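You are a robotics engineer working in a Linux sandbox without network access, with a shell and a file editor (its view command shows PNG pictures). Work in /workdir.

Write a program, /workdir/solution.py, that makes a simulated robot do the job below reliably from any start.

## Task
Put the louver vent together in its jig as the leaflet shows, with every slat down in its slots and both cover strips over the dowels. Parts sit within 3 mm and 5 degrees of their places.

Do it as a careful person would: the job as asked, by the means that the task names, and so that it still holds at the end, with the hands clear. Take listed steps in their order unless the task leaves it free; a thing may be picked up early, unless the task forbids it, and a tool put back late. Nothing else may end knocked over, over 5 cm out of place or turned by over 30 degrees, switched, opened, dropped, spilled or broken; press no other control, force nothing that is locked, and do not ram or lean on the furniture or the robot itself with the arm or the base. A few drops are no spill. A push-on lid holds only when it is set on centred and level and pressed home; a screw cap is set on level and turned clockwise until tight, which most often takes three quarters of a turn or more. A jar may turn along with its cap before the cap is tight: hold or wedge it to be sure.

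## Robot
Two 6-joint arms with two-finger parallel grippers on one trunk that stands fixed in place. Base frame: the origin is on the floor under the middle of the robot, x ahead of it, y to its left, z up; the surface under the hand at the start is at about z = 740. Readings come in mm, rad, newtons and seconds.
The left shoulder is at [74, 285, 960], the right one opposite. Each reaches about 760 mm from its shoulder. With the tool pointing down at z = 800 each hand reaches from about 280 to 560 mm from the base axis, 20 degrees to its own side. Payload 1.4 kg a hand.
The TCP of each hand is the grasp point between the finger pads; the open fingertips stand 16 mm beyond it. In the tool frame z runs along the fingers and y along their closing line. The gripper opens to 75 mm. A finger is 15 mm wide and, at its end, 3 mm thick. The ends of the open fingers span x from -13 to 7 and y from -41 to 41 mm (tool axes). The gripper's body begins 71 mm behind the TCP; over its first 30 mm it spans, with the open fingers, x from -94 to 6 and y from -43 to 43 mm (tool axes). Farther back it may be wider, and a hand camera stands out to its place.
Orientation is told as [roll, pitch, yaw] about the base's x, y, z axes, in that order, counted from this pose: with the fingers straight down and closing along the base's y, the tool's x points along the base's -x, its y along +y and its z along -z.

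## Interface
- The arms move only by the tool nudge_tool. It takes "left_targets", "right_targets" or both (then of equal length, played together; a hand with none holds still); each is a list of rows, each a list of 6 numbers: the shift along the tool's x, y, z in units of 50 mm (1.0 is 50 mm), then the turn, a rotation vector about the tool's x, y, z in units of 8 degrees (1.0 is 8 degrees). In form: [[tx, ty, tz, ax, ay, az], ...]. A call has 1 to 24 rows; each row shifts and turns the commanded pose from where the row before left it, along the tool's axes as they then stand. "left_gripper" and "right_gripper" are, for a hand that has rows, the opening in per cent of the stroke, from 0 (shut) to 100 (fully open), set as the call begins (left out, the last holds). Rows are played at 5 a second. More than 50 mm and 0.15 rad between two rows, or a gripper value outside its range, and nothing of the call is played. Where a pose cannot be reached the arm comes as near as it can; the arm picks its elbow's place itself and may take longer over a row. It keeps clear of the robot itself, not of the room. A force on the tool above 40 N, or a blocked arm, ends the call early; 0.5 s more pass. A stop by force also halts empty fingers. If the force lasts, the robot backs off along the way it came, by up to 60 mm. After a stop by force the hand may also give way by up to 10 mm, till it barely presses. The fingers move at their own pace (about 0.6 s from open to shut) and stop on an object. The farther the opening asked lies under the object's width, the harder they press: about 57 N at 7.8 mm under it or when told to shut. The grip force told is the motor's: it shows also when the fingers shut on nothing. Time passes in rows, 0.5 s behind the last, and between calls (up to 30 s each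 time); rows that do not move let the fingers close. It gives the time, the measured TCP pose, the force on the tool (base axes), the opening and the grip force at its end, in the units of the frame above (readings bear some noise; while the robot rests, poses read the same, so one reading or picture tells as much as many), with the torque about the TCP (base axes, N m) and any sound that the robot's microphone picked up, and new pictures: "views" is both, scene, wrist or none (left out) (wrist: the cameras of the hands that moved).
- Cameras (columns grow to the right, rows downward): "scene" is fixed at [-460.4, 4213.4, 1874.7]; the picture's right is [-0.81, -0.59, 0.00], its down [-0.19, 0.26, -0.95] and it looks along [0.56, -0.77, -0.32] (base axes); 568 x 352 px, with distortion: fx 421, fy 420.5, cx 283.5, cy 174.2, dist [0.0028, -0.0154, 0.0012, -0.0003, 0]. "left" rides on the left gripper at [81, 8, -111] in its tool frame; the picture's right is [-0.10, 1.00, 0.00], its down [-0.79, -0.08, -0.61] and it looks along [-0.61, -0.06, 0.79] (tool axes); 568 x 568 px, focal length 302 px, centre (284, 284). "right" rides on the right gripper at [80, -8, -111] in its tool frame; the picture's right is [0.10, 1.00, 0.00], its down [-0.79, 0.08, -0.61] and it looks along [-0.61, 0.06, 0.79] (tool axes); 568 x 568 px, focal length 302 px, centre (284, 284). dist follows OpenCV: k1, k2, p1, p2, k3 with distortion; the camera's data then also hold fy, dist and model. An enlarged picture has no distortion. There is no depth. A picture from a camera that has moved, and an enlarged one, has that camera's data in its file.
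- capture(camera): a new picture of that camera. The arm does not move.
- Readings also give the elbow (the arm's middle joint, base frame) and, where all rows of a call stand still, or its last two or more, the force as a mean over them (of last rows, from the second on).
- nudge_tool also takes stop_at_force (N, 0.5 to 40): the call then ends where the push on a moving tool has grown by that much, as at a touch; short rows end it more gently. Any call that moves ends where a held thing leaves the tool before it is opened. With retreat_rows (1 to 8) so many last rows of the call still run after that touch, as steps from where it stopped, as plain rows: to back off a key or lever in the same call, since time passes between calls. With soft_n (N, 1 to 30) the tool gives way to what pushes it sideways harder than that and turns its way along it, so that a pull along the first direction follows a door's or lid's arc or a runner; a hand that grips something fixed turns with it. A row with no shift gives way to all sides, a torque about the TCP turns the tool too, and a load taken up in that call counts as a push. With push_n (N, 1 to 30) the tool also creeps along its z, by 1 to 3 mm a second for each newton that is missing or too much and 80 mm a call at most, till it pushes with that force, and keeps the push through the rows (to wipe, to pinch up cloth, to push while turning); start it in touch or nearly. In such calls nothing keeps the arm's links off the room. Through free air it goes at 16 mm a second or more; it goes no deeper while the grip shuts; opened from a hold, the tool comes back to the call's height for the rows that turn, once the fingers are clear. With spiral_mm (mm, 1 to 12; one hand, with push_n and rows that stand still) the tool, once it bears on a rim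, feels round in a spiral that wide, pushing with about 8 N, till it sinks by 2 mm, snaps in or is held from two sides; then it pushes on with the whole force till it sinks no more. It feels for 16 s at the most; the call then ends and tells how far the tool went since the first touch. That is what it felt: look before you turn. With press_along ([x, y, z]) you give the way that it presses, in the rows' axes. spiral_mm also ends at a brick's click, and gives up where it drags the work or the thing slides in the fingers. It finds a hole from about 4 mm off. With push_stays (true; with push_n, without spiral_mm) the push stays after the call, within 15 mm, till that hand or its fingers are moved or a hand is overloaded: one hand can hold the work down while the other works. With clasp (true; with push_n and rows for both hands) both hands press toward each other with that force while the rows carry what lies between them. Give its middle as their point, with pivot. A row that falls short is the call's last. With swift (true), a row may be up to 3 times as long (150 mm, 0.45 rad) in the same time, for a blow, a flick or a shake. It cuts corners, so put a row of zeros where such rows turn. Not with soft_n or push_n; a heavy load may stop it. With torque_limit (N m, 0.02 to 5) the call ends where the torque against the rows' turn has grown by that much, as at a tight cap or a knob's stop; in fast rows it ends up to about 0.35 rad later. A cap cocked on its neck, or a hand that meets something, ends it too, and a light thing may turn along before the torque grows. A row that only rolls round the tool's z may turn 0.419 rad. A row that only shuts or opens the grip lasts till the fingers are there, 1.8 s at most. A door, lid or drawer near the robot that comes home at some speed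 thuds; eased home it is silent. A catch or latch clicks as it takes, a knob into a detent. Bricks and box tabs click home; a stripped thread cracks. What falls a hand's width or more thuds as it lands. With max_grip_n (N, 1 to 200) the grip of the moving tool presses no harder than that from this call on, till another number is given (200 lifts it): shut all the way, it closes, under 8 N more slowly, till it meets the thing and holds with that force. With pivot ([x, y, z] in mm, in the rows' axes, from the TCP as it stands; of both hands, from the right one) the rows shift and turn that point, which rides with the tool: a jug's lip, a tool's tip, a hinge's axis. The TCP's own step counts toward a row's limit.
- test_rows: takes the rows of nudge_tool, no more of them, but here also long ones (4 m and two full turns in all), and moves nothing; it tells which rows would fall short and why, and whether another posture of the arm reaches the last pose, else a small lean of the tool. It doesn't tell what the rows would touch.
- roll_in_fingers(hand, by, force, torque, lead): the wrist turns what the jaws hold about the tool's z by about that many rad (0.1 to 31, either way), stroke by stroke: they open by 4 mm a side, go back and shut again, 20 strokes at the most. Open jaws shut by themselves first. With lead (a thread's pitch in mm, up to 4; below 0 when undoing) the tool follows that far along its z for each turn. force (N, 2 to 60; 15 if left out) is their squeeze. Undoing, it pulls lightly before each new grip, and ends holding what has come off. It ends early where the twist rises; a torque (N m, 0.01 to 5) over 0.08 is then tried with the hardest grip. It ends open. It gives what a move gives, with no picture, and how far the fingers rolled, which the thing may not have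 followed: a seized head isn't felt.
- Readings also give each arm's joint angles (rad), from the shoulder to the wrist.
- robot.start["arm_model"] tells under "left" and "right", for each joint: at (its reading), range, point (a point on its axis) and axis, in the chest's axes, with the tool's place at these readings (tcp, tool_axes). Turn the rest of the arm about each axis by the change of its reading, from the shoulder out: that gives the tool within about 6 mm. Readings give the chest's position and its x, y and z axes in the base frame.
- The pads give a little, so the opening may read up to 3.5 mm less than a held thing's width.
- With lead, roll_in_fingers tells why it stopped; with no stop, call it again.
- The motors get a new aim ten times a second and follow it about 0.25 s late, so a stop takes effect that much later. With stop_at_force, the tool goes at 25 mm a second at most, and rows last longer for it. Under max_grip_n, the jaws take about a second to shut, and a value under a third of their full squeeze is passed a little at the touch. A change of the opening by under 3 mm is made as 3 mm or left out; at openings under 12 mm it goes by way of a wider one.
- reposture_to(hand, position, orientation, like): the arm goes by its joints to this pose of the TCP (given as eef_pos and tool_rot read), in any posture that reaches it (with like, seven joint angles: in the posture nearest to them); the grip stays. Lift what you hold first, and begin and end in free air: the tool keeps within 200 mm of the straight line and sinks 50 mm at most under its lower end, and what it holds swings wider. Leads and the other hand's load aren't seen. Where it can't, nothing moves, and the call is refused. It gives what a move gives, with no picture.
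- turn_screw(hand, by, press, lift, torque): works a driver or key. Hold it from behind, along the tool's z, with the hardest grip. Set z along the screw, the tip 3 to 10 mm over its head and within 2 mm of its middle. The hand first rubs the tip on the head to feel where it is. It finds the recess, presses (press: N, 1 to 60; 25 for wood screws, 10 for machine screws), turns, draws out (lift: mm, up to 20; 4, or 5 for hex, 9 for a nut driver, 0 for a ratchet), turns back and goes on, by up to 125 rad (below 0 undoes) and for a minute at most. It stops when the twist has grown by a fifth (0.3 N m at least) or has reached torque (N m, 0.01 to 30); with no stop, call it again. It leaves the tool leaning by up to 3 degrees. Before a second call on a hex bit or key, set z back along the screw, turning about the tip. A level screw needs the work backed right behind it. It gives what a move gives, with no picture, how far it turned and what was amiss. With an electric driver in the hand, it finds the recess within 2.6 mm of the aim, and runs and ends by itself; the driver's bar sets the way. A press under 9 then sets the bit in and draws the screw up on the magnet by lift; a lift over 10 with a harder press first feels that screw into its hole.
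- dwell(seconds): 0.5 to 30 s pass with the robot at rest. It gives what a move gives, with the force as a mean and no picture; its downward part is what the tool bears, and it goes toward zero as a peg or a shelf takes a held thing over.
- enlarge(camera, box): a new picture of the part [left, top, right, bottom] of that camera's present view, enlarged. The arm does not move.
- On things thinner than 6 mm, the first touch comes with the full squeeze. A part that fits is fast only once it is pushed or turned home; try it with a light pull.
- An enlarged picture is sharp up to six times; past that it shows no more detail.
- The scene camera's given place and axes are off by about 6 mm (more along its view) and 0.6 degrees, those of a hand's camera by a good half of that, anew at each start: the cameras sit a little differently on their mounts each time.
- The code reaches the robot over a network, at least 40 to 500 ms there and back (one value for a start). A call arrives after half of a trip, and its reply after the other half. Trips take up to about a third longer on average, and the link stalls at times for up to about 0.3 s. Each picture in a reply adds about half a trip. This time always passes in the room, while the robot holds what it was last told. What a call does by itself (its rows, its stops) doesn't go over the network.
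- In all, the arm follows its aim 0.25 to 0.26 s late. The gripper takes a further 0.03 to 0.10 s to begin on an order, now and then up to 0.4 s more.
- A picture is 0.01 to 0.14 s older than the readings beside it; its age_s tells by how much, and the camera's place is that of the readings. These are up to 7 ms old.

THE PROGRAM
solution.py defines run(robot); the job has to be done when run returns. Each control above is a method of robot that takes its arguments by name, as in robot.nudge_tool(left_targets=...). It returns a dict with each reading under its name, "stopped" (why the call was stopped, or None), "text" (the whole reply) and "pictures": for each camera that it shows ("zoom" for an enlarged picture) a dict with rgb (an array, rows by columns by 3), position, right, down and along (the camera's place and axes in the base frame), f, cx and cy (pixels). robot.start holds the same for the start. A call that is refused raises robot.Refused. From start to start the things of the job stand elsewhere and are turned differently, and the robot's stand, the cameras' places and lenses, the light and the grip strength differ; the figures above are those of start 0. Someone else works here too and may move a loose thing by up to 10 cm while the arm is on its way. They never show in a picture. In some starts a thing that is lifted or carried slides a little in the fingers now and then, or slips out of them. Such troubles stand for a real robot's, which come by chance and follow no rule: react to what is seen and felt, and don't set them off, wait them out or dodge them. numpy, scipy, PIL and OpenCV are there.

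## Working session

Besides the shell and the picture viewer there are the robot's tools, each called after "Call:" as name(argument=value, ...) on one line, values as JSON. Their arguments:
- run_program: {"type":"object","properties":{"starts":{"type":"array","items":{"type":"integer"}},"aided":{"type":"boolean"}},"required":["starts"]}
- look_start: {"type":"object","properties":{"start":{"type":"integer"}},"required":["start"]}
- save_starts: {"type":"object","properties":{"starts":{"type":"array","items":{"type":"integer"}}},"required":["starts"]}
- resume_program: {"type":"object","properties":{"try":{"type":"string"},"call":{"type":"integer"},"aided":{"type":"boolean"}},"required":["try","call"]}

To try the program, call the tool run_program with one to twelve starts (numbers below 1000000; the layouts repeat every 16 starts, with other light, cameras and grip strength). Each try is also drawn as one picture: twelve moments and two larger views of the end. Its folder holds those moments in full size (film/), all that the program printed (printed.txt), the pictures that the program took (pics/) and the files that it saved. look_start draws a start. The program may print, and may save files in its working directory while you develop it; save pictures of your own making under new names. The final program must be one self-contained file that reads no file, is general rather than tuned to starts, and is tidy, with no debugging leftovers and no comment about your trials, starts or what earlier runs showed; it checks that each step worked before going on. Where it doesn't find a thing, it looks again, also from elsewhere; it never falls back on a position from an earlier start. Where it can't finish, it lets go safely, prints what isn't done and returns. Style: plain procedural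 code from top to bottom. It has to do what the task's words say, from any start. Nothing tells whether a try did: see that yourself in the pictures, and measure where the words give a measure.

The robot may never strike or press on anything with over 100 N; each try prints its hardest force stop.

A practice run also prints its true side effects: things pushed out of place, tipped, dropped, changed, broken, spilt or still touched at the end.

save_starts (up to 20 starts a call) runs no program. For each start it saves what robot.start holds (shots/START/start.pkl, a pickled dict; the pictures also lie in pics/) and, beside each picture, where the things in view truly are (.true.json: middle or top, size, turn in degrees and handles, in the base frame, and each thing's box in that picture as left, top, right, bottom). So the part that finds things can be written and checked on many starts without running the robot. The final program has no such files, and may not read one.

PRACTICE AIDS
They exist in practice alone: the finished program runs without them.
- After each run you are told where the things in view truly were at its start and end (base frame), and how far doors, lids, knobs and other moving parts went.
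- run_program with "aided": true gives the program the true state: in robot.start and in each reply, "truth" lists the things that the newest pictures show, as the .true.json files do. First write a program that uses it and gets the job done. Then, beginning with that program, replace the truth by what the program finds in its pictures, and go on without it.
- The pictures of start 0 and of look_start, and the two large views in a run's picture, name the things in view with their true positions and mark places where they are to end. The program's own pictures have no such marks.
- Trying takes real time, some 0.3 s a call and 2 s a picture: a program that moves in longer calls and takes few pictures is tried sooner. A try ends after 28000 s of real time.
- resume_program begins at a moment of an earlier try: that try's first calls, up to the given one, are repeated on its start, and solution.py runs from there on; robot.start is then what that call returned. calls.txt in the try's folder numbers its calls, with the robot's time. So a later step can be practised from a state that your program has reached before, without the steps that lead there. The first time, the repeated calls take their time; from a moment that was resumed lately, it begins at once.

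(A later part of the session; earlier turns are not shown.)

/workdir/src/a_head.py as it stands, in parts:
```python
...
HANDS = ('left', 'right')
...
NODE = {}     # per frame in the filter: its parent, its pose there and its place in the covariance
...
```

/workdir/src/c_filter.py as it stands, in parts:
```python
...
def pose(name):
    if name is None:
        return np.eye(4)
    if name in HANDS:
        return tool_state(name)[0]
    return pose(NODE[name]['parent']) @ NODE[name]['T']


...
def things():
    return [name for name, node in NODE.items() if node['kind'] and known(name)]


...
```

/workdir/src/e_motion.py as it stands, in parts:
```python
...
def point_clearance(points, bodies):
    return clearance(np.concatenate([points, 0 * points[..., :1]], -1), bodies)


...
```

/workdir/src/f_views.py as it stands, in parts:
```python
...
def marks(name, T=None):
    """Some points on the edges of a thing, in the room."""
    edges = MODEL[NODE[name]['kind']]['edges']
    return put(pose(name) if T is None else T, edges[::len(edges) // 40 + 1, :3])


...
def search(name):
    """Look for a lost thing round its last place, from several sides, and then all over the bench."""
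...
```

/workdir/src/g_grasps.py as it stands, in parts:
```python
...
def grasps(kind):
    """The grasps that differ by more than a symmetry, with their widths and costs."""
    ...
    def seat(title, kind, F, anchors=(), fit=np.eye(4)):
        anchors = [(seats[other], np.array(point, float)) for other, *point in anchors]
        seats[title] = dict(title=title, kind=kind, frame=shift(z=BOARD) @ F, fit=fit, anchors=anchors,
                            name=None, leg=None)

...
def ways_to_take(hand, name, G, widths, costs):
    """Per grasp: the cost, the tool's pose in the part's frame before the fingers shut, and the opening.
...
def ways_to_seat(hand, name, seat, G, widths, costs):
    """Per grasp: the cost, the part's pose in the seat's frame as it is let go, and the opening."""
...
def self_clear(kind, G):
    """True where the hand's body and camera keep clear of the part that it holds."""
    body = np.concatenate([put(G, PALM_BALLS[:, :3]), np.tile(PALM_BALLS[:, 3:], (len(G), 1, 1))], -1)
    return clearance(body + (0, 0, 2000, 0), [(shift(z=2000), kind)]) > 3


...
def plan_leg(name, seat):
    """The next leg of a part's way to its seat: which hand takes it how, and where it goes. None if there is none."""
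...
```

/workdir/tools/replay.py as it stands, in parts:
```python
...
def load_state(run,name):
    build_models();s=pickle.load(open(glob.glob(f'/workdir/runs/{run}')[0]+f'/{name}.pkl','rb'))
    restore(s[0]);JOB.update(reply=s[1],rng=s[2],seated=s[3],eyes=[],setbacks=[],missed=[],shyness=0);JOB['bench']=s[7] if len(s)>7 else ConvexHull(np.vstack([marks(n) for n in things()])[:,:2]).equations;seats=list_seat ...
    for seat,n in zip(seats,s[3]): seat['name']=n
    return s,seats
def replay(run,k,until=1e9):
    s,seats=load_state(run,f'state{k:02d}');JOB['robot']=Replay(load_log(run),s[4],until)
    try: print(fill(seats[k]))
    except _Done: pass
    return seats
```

```bash
cd /workdir; ls runs/023_start304/sb* | head -4; cat > /tmp/r4.py <<'E'
exec(open('tools/dev.py').read()); exec(open('tools/replay.py').read())
def study(run,sb,name):
    s,seats=load_state(run,sb);seat=seats[len(s[3])];T=pose(name);kind=NODE[name]['kind']
    print(run,seat['title'],name,NODE[name]['parent'],T[:3,3].round(),T[:3,0])
    G,w,c=grasps(kind);c=np.where(self_clear(kind,G),c,np.inf)
    for h in HANDS:
        if NODE[name]['parent']!=h:
            t=ways_to_take(h,name,G,w,c)[0];print('  take',h,np.isfinite(t).sum(),np.sort(t)[:4])
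        a=ways_to_seat(h,name,seat,G,w,c)[0];print('  seat',h,np.isfinite(a).sum(),np.sort(a)[:4])
    leg=plan_leg(name,seat);print('  leg',leg and leg['cost'])
    print('  near',[(n,round(float(point_clearance(marks(name)[None],[(pose(n),NODE[n]['kind'])])[0]))) for n in things() if n!=name and np.linalg.norm(pose(n)[:3,3]-T[:3,3])<200])
study('023_start304','sb0334','dowel 1');study('023_start312','sb0486','dowel 3');study('023_start307','sb0771','dowel 2')
study('023_start305','sb0262','rail 2');study('023_start317','sb0359','rail 2')
E
python3 /tmp/r4.py; t(){ echo "=== $1"; awk -F'[][]' -v a=$2 -v b=$3 '$2>=a && $2<=b' runs/023_start$1/trace.txt | grep -v -E "settle|  off |grip . [1-9]" | cut -c1-175 | uniq | head -${4:-30}; }; t 305 195 262 40
```

```text
runs/023_start304/sb0097.pkl
runs/023_start304/sb0139.pkl
runs/023_start304/sb0148.pkl
runs/023_start304/sb0188.pkl
023_start304 far left dowel dowel 1 jig [635.  48. 744.] [-0.36  0.93  0.01]
  take left 0 [inf inf inf inf]
  seat left 8 [1.17 1.36 1.74 2.25]
  take right 0 [inf inf inf inf]
  seat right 0 [inf inf inf inf]
  leg None
  near [('jig', 4), ('far stile', 4), ('rail 1', 4)]
023_start312 near left dowel dowel 3 jig [ 516. -445.  743.] [-0.77  0.64 -0.01]
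  take left 0 [inf inf inf inf]
  seat left 8 [0.05 0.35 1.1  1.32]
  take right 0 [inf inf inf inf]
  seat right 5 [ 5.58  7.72 14.11 15.35]
  leg None
  near [('block', -1)]
023_start307 near right dowel dowel 2 jig [642. -86. 777.] [-0.02 -1.    0.  ]
  take left 0 [inf inf inf inf]
  seat left 8 [2.49 3.04 3.25 3.34]
  take right 0 [inf inf inf inf]
  seat right 8 [0.29 0.57 1.15 1.39]
  leg None
  near [('jig', 12), ('far stile', 2), ('rail 2', 2), ('slat 1', 37), ('slat 2', 37), ('slat 3', 37), ('dowel 3', 18)]
023_start305 left rail rail 2 right [562.  62. 765.] [ 0.11  0.99 -0.04]
  take left 0 [inf inf inf inf]
  seat left 48 [0.   0.1  0.1  0.12]
  seat right 1 [3.4 inf inf inf]
  leg 2.772706606891811
  near [('jig', 4), ('far stile', 4)]
023_start317 right rail rail 2 right [508. -29. 822.] [ 1.   -0.01  0.09]
  take left 0 [inf inf inf inf]
  seat left 22 [0.61 0.64 0.86 1.  ]
  seat right 32 [0.36 0.47 0.53 0.57]
  leg None
  near [('jig', 30), ('comb', 56), ('near stile', 22), ('far stile', 25), ('slat 1', 44), ('slat 2', 44), ('slat 3', 44), ('slat 4', 42), ('slat 5', 41), ('slat 6', 41)]
=== 305
[195] LEG rail 2 right cost 11.0 tip [-19.9   0.    0.5] z [0.71, -0.0, -0.71] stop [ 440.4 -345.   759. ] aloft False
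[199]   refit rail 2 True v [49] moved [-0.8  0.  -0.2  0.1  0.1  0. ] tally [36, 54, 17, 25]
[206] LEG rail 2 right cost 3.5 tip [-15.9   0.    1.9] z [0.71, 0.0, -0.71] open 58 askew 0 lift 0.0 rel 54
[210]   refit rail 2 True v [51] moved [-0.6 -0.4 -0.8  0.1  0.1  0.1] tally [57, 60, 0, 0]
[214]   refit rail 2 True v [52] moved [-0.9  0.1  0.5 -0.3 -0.1  0. ] tally [68, 85, 20, 24]
[220]   grip r 0 -> 37.5 56.8N
[224]   refit rail 2 True v [53] moved [ 1.7  0.1  0.9  0.5  0.2 -0.3] tally [47, 56, 5, 7]
[225] LEG rail 2 right cost 2.0 tip [-17.6  -0.1   1. ] z [0.71, -0.0, -0.7] lift 0.0 rel 54
[225]   park ['left']
[230]   TEXT right hand out of reach, approached as far as the arm can: row 12 (row 12: the arm would meet the robot's body; short by 13.0 mm and 0.017 rad)
[230] SETBACK in go : the arm was stopped
[231] SETBACK in next_leg : no way to take it was found
[232] SETBACK in next_leg : no way to take it was found
[233] SETBACK in next_leg : no way to take it was found
[234] SETBACK in next_leg : no way to take it was found
[235] LEG rail 2 right cost 14.0 tip [-17.6  -0.1   1. ] z [0.71, -0.0, -0.7] stop [554.3 106.4 759. ] aloft False
[242]   refit rail 2 True v [54] moved [-0.2  0.   0.2  0.1  0.  -0.1] tally [43, 55, 17, 24]
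[247] LEG rail 2 right cost 12.0 tip [-17.4  -0.2   0.7] z [0.71, -0.0, -0.7] stop [564.9  69.1 759. ] aloft False
[251]   refit rail 2 True v [55] moved [-0.3  0.1 -0.1 -0.3  0.7  0.3] tally [39, 52, 18, 22]
[256] SETBACK in next_leg : no way to take it was found
[257] SETBACK in next_leg : no way to take it was found
[258] SETBACK in next_leg : no way to take it was found
[259] SETBACK in next_leg : no way to take it was found
[260] SETBACK in next_leg : no way to take it was found
[261] SETBACK in next_leg : no way to take it was found
[262] SETBACK in next_leg : no way to take it was found
```

```bash
cd /workdir; for f in runs/01[5-9]*/trace.txt runs/02*/trace.txt; do python3 - $f <<'E'
import sys,re
leg=None;out=[];n=0;drop=-9
for l in open(sys.argv[1]):
    m=re.match(r'\[(\d+)\]',l);c=int(m.group(1)) if m else 0
    if 'LEG' in l: leg=' '.join(l.split()[2:4])
    if re.search(r'grip . 0 -> [1-9]',l): n+=1;g=c
    if 'DROP' in l: drop=c
    if 'left the tool' in l: out.append(f"{leg} (grip {n}, +{c-g} calls{', after injected' if c-drop<6 else ''})")
if out: print(sys.argv[1][5:-10],'grips',n,out)
E
done; ls -d runs/01[5-9]* runs/02* | wc -l; awk -F'[][]' '$2>=225 && $2<=258' runs/023_start305/trace.txt | cut -c1-170
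```

```text
016_start8 grips 8 ['dowel 1 (grip 8, +89 calls)']
020_start101 grips 1 ['far stile (grip 1, +17 calls)']
021_start107 grips 12 ['rail 1 (grip 4, +6 calls)']
021_start108 grips 27 ['far stile (grip 1, +21 calls, after injected)']
021_start109 grips 33 ['dowel 1 (grip 12, +16 calls)']
021_start111 grips 34 ['strip 2 (grip 31, +6 calls)']
021_start97 grips 36 ['strip 2 (grip 34, +1 calls)']
022_start210 grips 23 ['rail 2 (grip 3, +2 calls)', 'rail 2 (grip 4, +2 calls)']
022_start212 grips 24 ['slat 1 (grip 11, +29 calls)']
022_start218 grips 22 ['strip 2 (grip 20, +1 calls)']
022_start221 grips 22 ['slat 5 (grip 16, +4 calls)']
022_start223 grips 23 ['rail 1 (grip 3, +7 calls)']
023_start304 grips 8 ['near stile (grip 2, +1 calls)', 'rail 2 (grip 4, +8 calls)']
023_start309 grips 12 ['dowel 4 (grip 12, +66 calls)']
023_start312 grips 12 ['rail 1 (grip 5, +2 calls)']
023_start314 grips 7 ['rail 1 (grip 5, +8 calls)']
023_start317 grips 8 ['near stile (grip 4, +20 calls, after injected)']
023_start319 grips 32 ['rail 1 (grip 8, +2 calls)', 'slat 7 (grip 32, +10 calls)']
54
[225] LEG rail 2 right cost 2.0 tip [-17.6  -0.1   1. ] z [0.71, -0.0, -0.7] lift 0.0 rel 54
[225]   park ['left']
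[230]   TEXT right hand out of reach, approached as far as the arm can: row 12 (row 12: the arm would meet the robot's body; short by 13.0 mm and 0.017 rad)
[230] SETBACK in go : the arm was stopped
[231] SETBACK in next_leg : no way to take it was found
[232] SETBACK in next_leg : no way to take it was found
[233] SETBACK in next_leg : no way to take it was found
[234] SETBACK in next_leg : no way to take it was found
[235] LEG rail 2 right cost 14.0 tip [-17.6  -0.1   1. ] z [0.71, -0.0, -0.7] stop [554.3 106.4 759. ] aloft False
[242]   refit rail 2 True v [54] moved [-0.2  0.   0.2  0.1  0.  -0.1] tally [43, 55, 17, 24]
[246] SETBACK in settle : the hand did not get to its place
[247] LEG rail 2 right cost 12.0 tip [-17.4  -0.2   0.7] z [0.71, -0.0, -0.7] stop [564.9  69.1 759. ] aloft False
[251]   refit rail 2 True v [55] moved [-0.3  0.1 -0.1 -0.3  0.7  0.3] tally [39, 52, 18, 22]
[255] SETBACK in settle : the hand did not get to its place
[256] SETBACK in next_leg : no way to take it was found
[257] SETBACK in next_leg : no way to take it was found
[258] SETBACK in next_leg : no way to take it was found
```

```bash
cd /workdir; wc -l src/*; cat src/h_job.py
```

```text
   213 src/a_head.py
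   168 src/b_models.py
   145 src/c_filter.py
   614 src/d_vision.py
   299 src/e_motion.py
   152 src/f_views.py
   242 src/g_grasps.py
   464 src/h_job.py
  2297 total


# ---------------------------------------------------------------- taking and placing
# The way into each seat, in the seat's frame: rows of x, then y and z of the end that goes in first
# and y and z of the other end. Each part feels along what it meets, so the rows overshoot a little.

STILE_WAY = (168, [(4, -4, 32, -4, 32), (4, -4, 18, -4, 28), (4, -4, 7, -4, 18), (-3.5, -4, 7, -4, 18),
                   (-3.5, -4, 6.5, -4, 6.5), (0, 3.5, 6, 3.5, 6), (0, 1.5, 0, 1.5, 0)])
WAY_IN = {
    'near stile': STILE_WAY, 'far stile': STILE_WAY,
    'rail': (82, [(3.5, 4, 45, 4, 45), (3.5, 4, 26, 4, 33), (3.5, 4, 14.5, 4, 23), (-3.5, 4, 14.5, 4, 23),
                  (-3.5, 4, 14, 4, 14), (0, -3.5, 14, -3.5, 14), (0, -1, 0, -1, 0)]),
    'dowel': (100, [(0, 0, 55, 0, 55), (0, 0, 42, 0, 42), (0, 0, 35, 0, 35)]),
    'slat': (87, [(3.5, 14, 58, 14, 58), (3.5, 5, 45, 5, 56), (3.5, -1.4, 37, 3, 48), (-3, -1.5, 36, 3, 47),
                  (-3, -1.5, 35, 3, 42.5), (-3, -1.5, 34, -1.5, 36), (0, -0.5, 26, -0.5, 26), (0, 0, 0, 0, 0)]),
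    'strip': (149, [(0, 0, 36, 0, 36), (0, 0, 26, 0, 26), (0, 0, 14, 0, 14), (0, 0, 0, 0, 0)])}


def way_in(kind, lift, mirrored):
    half, rows = WAY_IN[kind]
    x, y1, z1, y2, z2 = np.array(rows, float).T
    z1, z2, sign = np.maximum(z1 - lift, 0), np.maximum(z2 - lift, 0), -1 if mirrored else 1
    slope = sign * np.degrees(0.5 / half)
    return shift(sign * x, (y1 + y2) / 2, (z1 + z2) / 2) @ spin(0, slope * (z1 - z2), slope * (y2 - y1))


def borne_out(tally, least=0.42):
    return support(tally) > least and tally[1, 0] + 1.5 > 0.8 * least * tally[1, 1]


def merit(tally):
    """Like credit, but ends that are out of sight tell nothing against a fit."""
    return 0 if tally is None else credit(tally + [[0, 0], [1.5, 0]])


def refit(name, views, trials, about=np.eye(4), loose=None):
    """Fit a thing anew from each start and doubt, both told in the frame about. Gives the best tally borne out."""
    saved, before, best = snapshot(), marks(name, NODE[name]['T']), (0, None, None)
    for k, (start, doubt) in enumerate(trials):
        for order in (views, views[::-1])[:len(views) if k else 1]:
            NODE[name]['T'] = NODE[name]['T'] @ about @ start @ inv(about)
            loosen(loose or name, doubt, about)
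            tally = sum(measure_all(view, [name])[name] for view in order)
            moved = np.linalg.norm(marks(name, NODE[name]['T']) - before, axis=1).mean()
            score = merit(tally) - 0.02 * min(k, 4) - 0.012 * min(moved, 8) / len(views)
            shown = (tally[0, 0] > 9 or moved < 5) and (tally[1, 0] > 6 or moved < 26)    # a long move needs more proof
            if borne_out(tally) and shown and score > best[0]:
                best = score, snapshot(), tally
            restore(saved)
        if best[0] > 0.7:
            break
    if best[1]:
        restore(best[1])
    take_reading(views[-1]['reply'])
    return best[2]


def refit_in_hand(name, views):
    """A held part can slide on the pads, across them or along itself, and swing about them."""
    T = NODE[name]['T']
    trials = [(shift(), spread((mm, 0.1, mm), (0.2 + mm / 10, degrees, 0.2)))
              for mm, degrees in ((0.7, 0.7), (4, 4), (13, 11))]
    if NODE[name]['kind'] == 'dowel':
        trials = trials[:len(views) + 1]
    else:
        along, across = (axis * (1, 0, 1) for axis in (T[:3, 0], np.cross(T[:3, 0], (0, 1, 0))))
        trials += [(frame(across * mm), spread((6, 0.3, 6), (1.5, 7, 0.2))) for mm in (16, -16)]
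        for step in (1, -1, 2, -2, 3, -3):
            trials.append((frame(along * 28 * step), trials[2][1]))
            trials.append((spin(y=22 * step), spread((8, 0.3, 8), (1.5, 10, 0.2))))
    return refit(name, views, trials, inv(T) @ PADS)


def views_on(hand, name, points=()):
    """This hand's view as it stands, enlarged too if the part is small in it; its neighbours are fitted."""
    views = [take_view(hand)]
    neighbours(name, views[0])
    for view in close_view(views[0], np.vstack([marks(name), *points])):
        neighbours(name, view)
        views = [view]
    return views


def lose(name):
    set_node(name, 'jig', inv(pose('jig')) @ pose(name), spread(1, 0.5))
    NODE[name]['known'] = False


def forget(name):
    """Take a thing as lost. A slat or dowel in its holder is at first taken to have been moved with that."""
    holder = NODE[name]['parent']
    if holder in ('comb', 'block') and JOB['missed'].count(name) < 2:
        NODE[holder]['known'] = False
        JOB['missed'].append(name)
    else:
        lose(name)


def let_go(hand, width):
    """Open the fingers; the part is then taken to be where they held it."""
    name = ARM[hand]['holds']
    set_node(name, 'jig', inv(pose('jig')) @ pose(name), spread(1, 0.5))
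    ARM[hand]['holds'] = None
    set_grip(hand, max(width, 13))


def still_there(hand, name):
    """Look whether a part lies where it lay. A bar's end has to be seen, if need be from elsewhere."""
    holder, views = NODE[name]['parent'], views_on(hand, name)
    if holder in HANDS:
        return refit_in_hand(name, views) is not None
    trials, loose = [(shift(), spread(0.7, 0.3)), (shift(), spread(3, 1.5))], name if holder == 'jig' else holder
    tally = refit(name, views, trials, loose=loose)
    if tally is None or tally[1, 1] < 4:
        go(hand, choose_view(hand, [marks(name)], [pose(name)[:3, 0]], [pose(hand + ' camera')[:3, 3]]))
        tally = refit(name, views_on(hand, name), trials, loose=loose)
    if tally is None:
        forget(name)
    return tally is not None


def take(leg):
    """Look at the part from just over it, grip it and lift it."""
    hand, name = leg['hand'], leg['name']
    holder, kind = NODE[name]['parent'], NODE[name]['kind']
    aloft, way = holder in HANDS, way_out(name)

    def tool(mm):
        return within_reach(hand, back_off(pose(name) @ leg['approach'], mm, way))

    go(hand, tool(70), leg['opening'])
    if not still_there(hand, name):
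        raise Setback(f'the {name} was not where it had been')
    if gap(pose(hand), tool(70))[0] > 25:
        go(hand, tool(70))
    settle(hand, tool(30), within=1.5)
    thin_and_flat = holder == 'jig' and MODEL[kind]['half'].min() < 6 and np.ptp(marks(name)[:, 2]) < 30
    glide(hand, [pose(name) @ leg['approach'] @ shift(z=2.5 * thin_and_flat)], 5, jiggle=0.5)
    set_grip(hand, 0)
    if ARM[hand]['width'] < leg['width'] - 4.2:
        set_grip(hand, leg['opening'])
        glide(hand, [back_off(pose(hand), 60, way)])
        if not aloft:
            forget(name)
        raise Setback(f'the fingers missed the {name}')
    askew = min(gap(leg['approach'], S @ leg['grasp'])[1] for S in symmetries(kind)) / 10
    set_node(name, hand, inv(leg['grasp']), spread(0.3, 0.5))
    loosen(name, spread((1.5 + askew, 0, 1.5 + askew), (0.5, 1 + askew, 0.3)), leg['grasp'] @ PADS)
    ARM[hand].update(holds=name, misses=0)
    if aloft:
        ARM[holder]['holds'] = None
        set_grip(holder, ARM[holder]['width'] + 20)
        glide(holder, [back_off(pose(holder), 55, None)])
    else:
        start = pose(hand)
        glide(hand, [back_off(start, 28, way)], 4, jiggle=0.5)
        glide(hand, [within_reach(hand, back_off(start, 70, way))])
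    if kind not in ('slat', 'dowel'):
        refit_in_hand(name, [take_view(hand)])


def leave(leg):
    """Bring the held part to its stopover: hold it out to the other hand, or set it on the table."""
    hand, name = leg['hand'], leg['name']
    T = leg['stopover'] @ leg['grasp']
    if leg['aloft']:
        go(hand, T)
        settle(hand, T)
        return
    go(hand, back_off(T, 40))
    refit_in_hand(name, [view_of(OTHER[hand], [marks(name)], [pose(name)[:3, 0], UP])])
    T = leg['stopover'] @ inv(NODE[name]['T'])
    settle(hand, back_off(T, 20))
    glide(hand, [back_off(T, -8)], 3)
    let_go(hand, leg['width'] + 18)
    glide(hand, [back_off(T, 60)])


def surroundings(seat):
    """Points of the jig and of the seated parts close to a seat."""
    points = np.vstack([put(pose(n), MODEL[NODE[n]['kind']]['edges'][:, :3]) for n in ['jig'] + JOB['seated']])
    local = put(inv(seat_frame(seat) @ seat['fit']), points)
    close = (np.abs(local) < MODEL[seat['kind']]['half'] + 25).all(1)
    near = np.flatnonzero(close & (points[:, 2] > TABLE + BOARD + 5))
    return points[near[::len(near) // 60 + 1]]


def both_views(hand, name, seat):
    """What the two hands see of a part at its seat, the watching hand first."""
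    return views_on(OTHER[hand], name, [surroundings(seat)]) + views_on(hand, name, [surroundings(seat)])


def off_seat(name, seat, part=None):
    """How far the two ends of a part lie from their places, in the seat's axes."""
    half = MODEL[seat['kind']]['half'][0]
    ends = triple([-half, half], 0, 0)
    have = put(inv(seat_frame(seat)) @ pose(name), ends)
    want = put(seat['fit'] if part is None else part, ends)
    return min((have - want, have[::-1] - want), key=np.linalg.norm)


def height_over(leg, seat):
    """How far a part stands over the place at which it is to be let go."""
    return off_seat(leg['name'], seat, leg['part'])[:, 2].mean()


def tool_at(leg, seat, offset):
    """The tool's pose that holds the part so far off the place at which it is to be let go."""
    return seat_frame(seat) @ offset @ leg['part'] @ inv(NODE[leg['name']]['T'])


def work_in(leg, seat, way):
    """Take a loose-fitting part along its way in, pushing while it hangs back. True if it went in."""
    hand, name, out = leg['hand'], leg['name'], seat_frame(seat)[:3, 2]

    def work_to(offsets, forces):
        glide(hand, tool_at(leg, seat, offsets), 1.5, 0.5, push=-out * forces[0])
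        for newtons in (*forces[1:], None):
            behind = height_over(leg, seat) - offsets[-1][2, 3]
            if behind < 1.5 or not newtons:
                return behind
            glide(hand, [tool_at(leg, seat, shift(z=behind - 2) @ offsets[-1])], 2.5, 0.7, 1.3, -out * newtons)

    if work_to(way[2:-1], [0, 2.5, 4.5]) > 3.5:
        return False
    weight = 2 * (seat['kind'] != 'slat')
    behind = work_to(way[-1:], weight + np.array([0, 3, 6, 10]))
    glide(hand, [tool_at(leg, seat, shift(z=behind))], 3, 0.5, push=-out * weight)
    refit_in_hand(name, both_views(hand, name, seat))
    return off_seat(name, seat, leg['part'])[:, 2].max() < (8 if seat['kind'] in ('slat', 'strip') else 4)


def drive_home(leg, seat):
    """Press a held dowel into its tight hole, harder each time. False if it stands beside the hole."""
    hand, high = leg['hand'], height_over(leg, seat)
    with contextlib.suppress(Setback):
        for count, newtons in enumerate(DOWEL_PUSHES):
            glide(hand, [tool_at(leg, seat, shift(z=high - 1 - GIVE * newtons))], 8, 0.3, 0.6, -UP * newtons)
            eased = height_over(leg, seat) + GIVE * max(JOB['reply'][hand + '_wrist_force'][2], 0) + 0.5
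            glide(hand, [tool_at(leg, seat, shift(z=eased))], 10, 0.3, 0.6, -UP)
            high = height_over(leg, seat)
            if count == 1 and (high > 35.5 or np.abs(off_seat(leg['name'], seat)[:, :2]).max(1).min() > 6):
                return False
            if high < 0.8 and newtons > 15:
                break
    return True


def release(leg, seat):
    hand, out = leg['hand'], seat_frame(seat)[:3, 2]
    let_go(hand, leg['release'])
    glide(hand, [frame(out * 25) @ pose(hand), frame(out * 35 + UP * 30) @ pose(hand)], 6)


def watch(hand, name, seat):
    """Take a hand's camera to a new place from which it sees the part and its seat."""
    axes = [pose(name)[:3, 0], seat_frame(seat)[:3, 2]]
    post = choose_view(hand, [marks(name), surroundings(seat)], axes, JOB['eyes'])
    JOB['eyes'].append((post @ NODE[hand + ' camera']['T'])[:3, 3])
    go(hand, post, 0)


def put_in(leg, seat):
    """Carry the held part over its seat, work it in while the other hand watches, and let go."""
    hand, name, kind = leg['hand'], leg['name'], seat['kind']
    way = way_in(kind, leg['part'][2, 3] if kind in ('slat', 'strip') else 0, ARM[hand]['misses'] % 2)
    ARM[hand]['misses'] += 1
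    go(hand, tool_at(leg, seat, way[0]))
    settle(hand, tool_at(leg, seat, way[0]), within=3)
    for least in (0.6, 0.54, 0.48):
        watch(OTHER[hand], name, seat)
        if merit(refit_in_hand(name, both_views(hand, name, seat))) > least:
            break
    else:
        raise Setback(f'the {name} was not seen in the hand')
    tools = tool_at(leg, seat, way)
    if gap(pose(hand), tools[0])[0] > 12 or solve(hand, tools[-1])[1] < -4:
        raise Setback(f'the {name} had slid in the fingers')
    settle(hand, tools[1], 5)
    if kind == 'dowel':
        glide(hand, tools[2:], 1.5, 0.5)
    if not (drive_home(leg, seat) if kind == 'dowel' else work_in(leg, seat, way)):
        glide(hand, tools[1::-1], 3, jiggle=0.6)
        raise Setback(f'the {name} did not go in')
    release(leg, seat)


def drive_again(leg, seat):
    """Grip a dowel that stands too high in its hole afresh, and press it on."""
    hand, name = leg['hand'], leg['name']
    part = seat_frame(seat) @ shift(z=height_over(leg, seat)) @ leg['part']
    T = part @ leg['grasp']
    park(OTHER[hand])
    go(hand, back_off(T, 50), leg['release'])
    settle(hand, back_off(T, 22))
    glide(hand, [T], 3, jiggle=0.5)
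    set_grip(hand, 0)
    set_node(name, hand, inv(pose(hand)) @ part, spread(0.5, 0.5))
    ARM[hand]['holds'] = name
    drive_home(leg, seat)
    release(leg, seat)


def push_home(leg, seat, newtons):
    """Press a part that stands too high down into its seat with the shut fingertips."""
    hand, F, half = leg['hand'], seat_frame(seat), MODEL[seat['kind']]['half']
    high = off_seat(leg['name'], seat)[:, 2]
    along = np.clip((high[1] - high[0]) / 10, -0.6, 0.6) * half[0]
    R = (F @ leg['part'] @ leg['grasp'])[:3, :3]
    tip = (np.interp(R[:, 0] @ F[:3, 2], (-0.1, 0.1), (FINGER_FRONT, FINGER[0, 1])), 0, 16)
    over, down = (frame(put(F, [(along, 0, half[2] + z)])[0] - R @ tip, R) for z in (high.max() + 10, -2))
    go(hand, back_off(over, 30), 0)
    settle(hand, over, 6)
    glide(hand, [down], 1.5, jiggle=0.5)
    glide(hand, [pose(hand)], 2.5, 0.5, 1, -F[:3, 2] * newtons)
    glide(hand, [over, back_off(over, 40)], 6)


def over_seat(name, seat):
    """True if a part is in line with its seat, however high it stands."""
    beside = np.abs(off_seat(name, seat)[:, :2]).max(1)
    turned = min(gap(T, pose(name))[1] for T in seat_frame(seat) @ seat['fit'] @ symmetries(seat['kind']))
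    return (beside.min() if seat['kind'] == 'dowel' else beside.max()) < 4 and turned < 15


def sits(name, seat):
    return over_seat(name, seat) and off_seat(name, seat)[:, 2].max() < 2


def see_in_seat(hand, name, seat):
    """Find a part that was let go in or over its seat. If it is not seen or seems amiss, look from elsewhere."""
    F, tilt = seat_frame(seat), np.degrees(1 / MODEL[seat['kind']]['half'][0])
    trials = [(shift(z=z), spread((mm, mm, high), (1.4 if seat['kind'] == 'slat' else 2 * mm, tilt * high, tilt * mm)))
              for z, high, mm in ((-0.5, 0.7, 0.7), (4, 2.2, 0.8), (12, 4.5, 1.5), (26, 8, 3))]
    for mover in (None, OTHER[hand], hand):
        if mover:
            watch(mover, name, seat)
        views = views_on(OTHER[hand], name, [surroundings(seat)]) + views_on(hand, name)
        set_node(name, 'jig', inv(pose('jig')) @ F @ seat['fit'], spread(0.5, 0.2))
        if refit(name, views, trials, inv(seat['fit'])) is None:
            lose(name)
        elif mover or sits(name, seat):
            return
    search(name)


def check_seat(leg, seat):
    """Look whether a part that was let go sits in its seat, and press it home if it stands proud."""
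    name, dowel = leg['name'], seat['kind'] == 'dowel'
    for newtons in (3, 7, 12, None):
        see_in_seat(leg['hand'], name, seat)
        if sits(name, seat):
            seat['name'] = name
            return
        if not over_seat(name, seat):
            raise Setback(f'the {name} lies beside its seat')
        if newtons and dowel:
            drive_again(leg, seat)
        elif newtons:
            push_home(leg, seat, newtons)
    seat['leg'] = None
    raise (DeadEnd if dowel else Setback)(f'the {name} does not go down into its seat')


# ---------------------------------------------------------------- the job

def next_leg(spare, seat):
    """The best leg for a part that is in a hand, else for those astray, else for the outer ones in their holder."""
    held, astray = ([n for n in spare if NODE[n]['parent'] in places] for places in (HANDS, ['jig']))
    legs = [leg for leg in (plan_leg(name, seat) for name in held or astray or sorted({spare[0], spare[-1]})) if leg]
    if not legs:
        raise Setback('no way to take it was found')
    return min(legs, key=lambda leg: leg['cost'])


def notice_drops():
    """If a part has slipped out of the fingers, take it as lost and lift the hand clear of where it may lie."""
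    take_reading(JOB['robot'].dwell(seconds=0.5))
    for hand in HANDS:
        name = ARM[hand]['holds']
        if name and ARM[hand]['width'] < 1.2:
            ARM[hand]['holds'] = None
            lose(name)
            low = clearance(present_balls(hand), [])
            glide(hand, [within_reach(hand, back_off(pose(hand), max(headroom() + 20 - low, 0)))])


def put_away(hand):
    """Lower what a hand still holds onto a free place of the bench, and let go."""
    name, rng = ARM[hand]['holds'], JOB['rng']
    low = marks(name)[:, 2].min() - TABLE
    T = frame(rng.uniform((-300, -300, -low), (300, 300, -low), (3000, 3))) @ pose(hand)
    T[:, :3, :3] = spin(z=rng.uniform(-90, 90, len(T)))[:, :3, :3] @ T[:, :3, :3]
    T = T[reach_cost(hand, T, back_off(T, 60)) < np.inf]
    if not len(T):
        raise Setback(f'there is no place to put the {name} down')
    arms = balls(hand, solve(hand, back_off(T, 12))[0], ARM[hand]['width'] + 18, load_of(hand))
    far = np.linalg.norm(T[:, :3, 3] - pose(hand)[:3, 3], axis=1)
    T = T[np.argmax(np.minimum(clearance(arms, obstacles()), 10) - far / 300)]
    go(hand, back_off(T, 50))
    glide(hand, [back_off(T, -4)], 4)
    let_go(hand, ARM[hand]['width'] + 18)
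    glide(hand, [back_off(T, 60)])


def advance(seat):
    """Take the next step toward filling a seat; once a part sits there, the seat gets its name."""
    notice_drops()
    spare = [name for name, node in NODE.items() if node['kind'] == seat['kind'] and name not in JOB['seated']]
    lost, leg = [name for name in spare if not known(name)], seat['leg']
    if leg and NODE[leg['name']]['parent'] == 'jig' and over_seat(leg['name'], seat):
        check_seat(leg, seat)
    elif lost and not any(ARM[hand]['holds'] for hand in HANDS):
        search(lost[0] if NODE[lost[0]]['parent'] == 'jig' else NODE[lost[0]]['parent'])
    else:
        leg = next_leg(spare, seat)
        if 'approach' in leg:
            take(leg)
        elif 'stopover' in leg:
            leave(leg)
        else:
            seat['leg'] = leg
            put_in(leg, seat)
            check_seat(leg, seat)


def fill(seat):
    """Get a part into this seat, planning afresh after each setback."""
    JOB.update(eyes=[], setbacks=[], missed=[], shyness=0)
    for _ in range(60):
        try:
            advance(seat)
        except Setback as setback:
            JOB['setbacks'].append(setback)
        if seat['name']:
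            JOB['seated'].append(seat['name'])
            return
        if len(JOB['setbacks']) > 15:
            raise DeadEnd(JOB['setbacks'][-1])
    raise DeadEnd('it took too many steps')


def run(robot):
    JOB.update(robot=robot, seated=[])
    build_models()
    start_filter(robot.start)
    seats = list_seats()
    try:
        for hand in HANDS:
            measure_fingers(make_view(hand, robot.start['pictures'][hand]))
        survey()
        for seat in seats:
            fill(seat)
    except (DeadEnd, robot.Refused) as why:
        print(f'Stopped: {why}. Not done:', ', '.join(seat['title'] for seat in seats if not seat['name']) + '.')
    take_reading(robot.dwell(seconds=0.5))
    for hand in sorted(HANDS, key=lambda hand: not ARM[hand]['holds']):
        try:
            notice_drops()
            if ARM[hand]['holds']:
                put_away(hand)
            park(hand)
        except Setback as setback:
            print(f'The {hand} hand was not drawn back: {setback}.')
```

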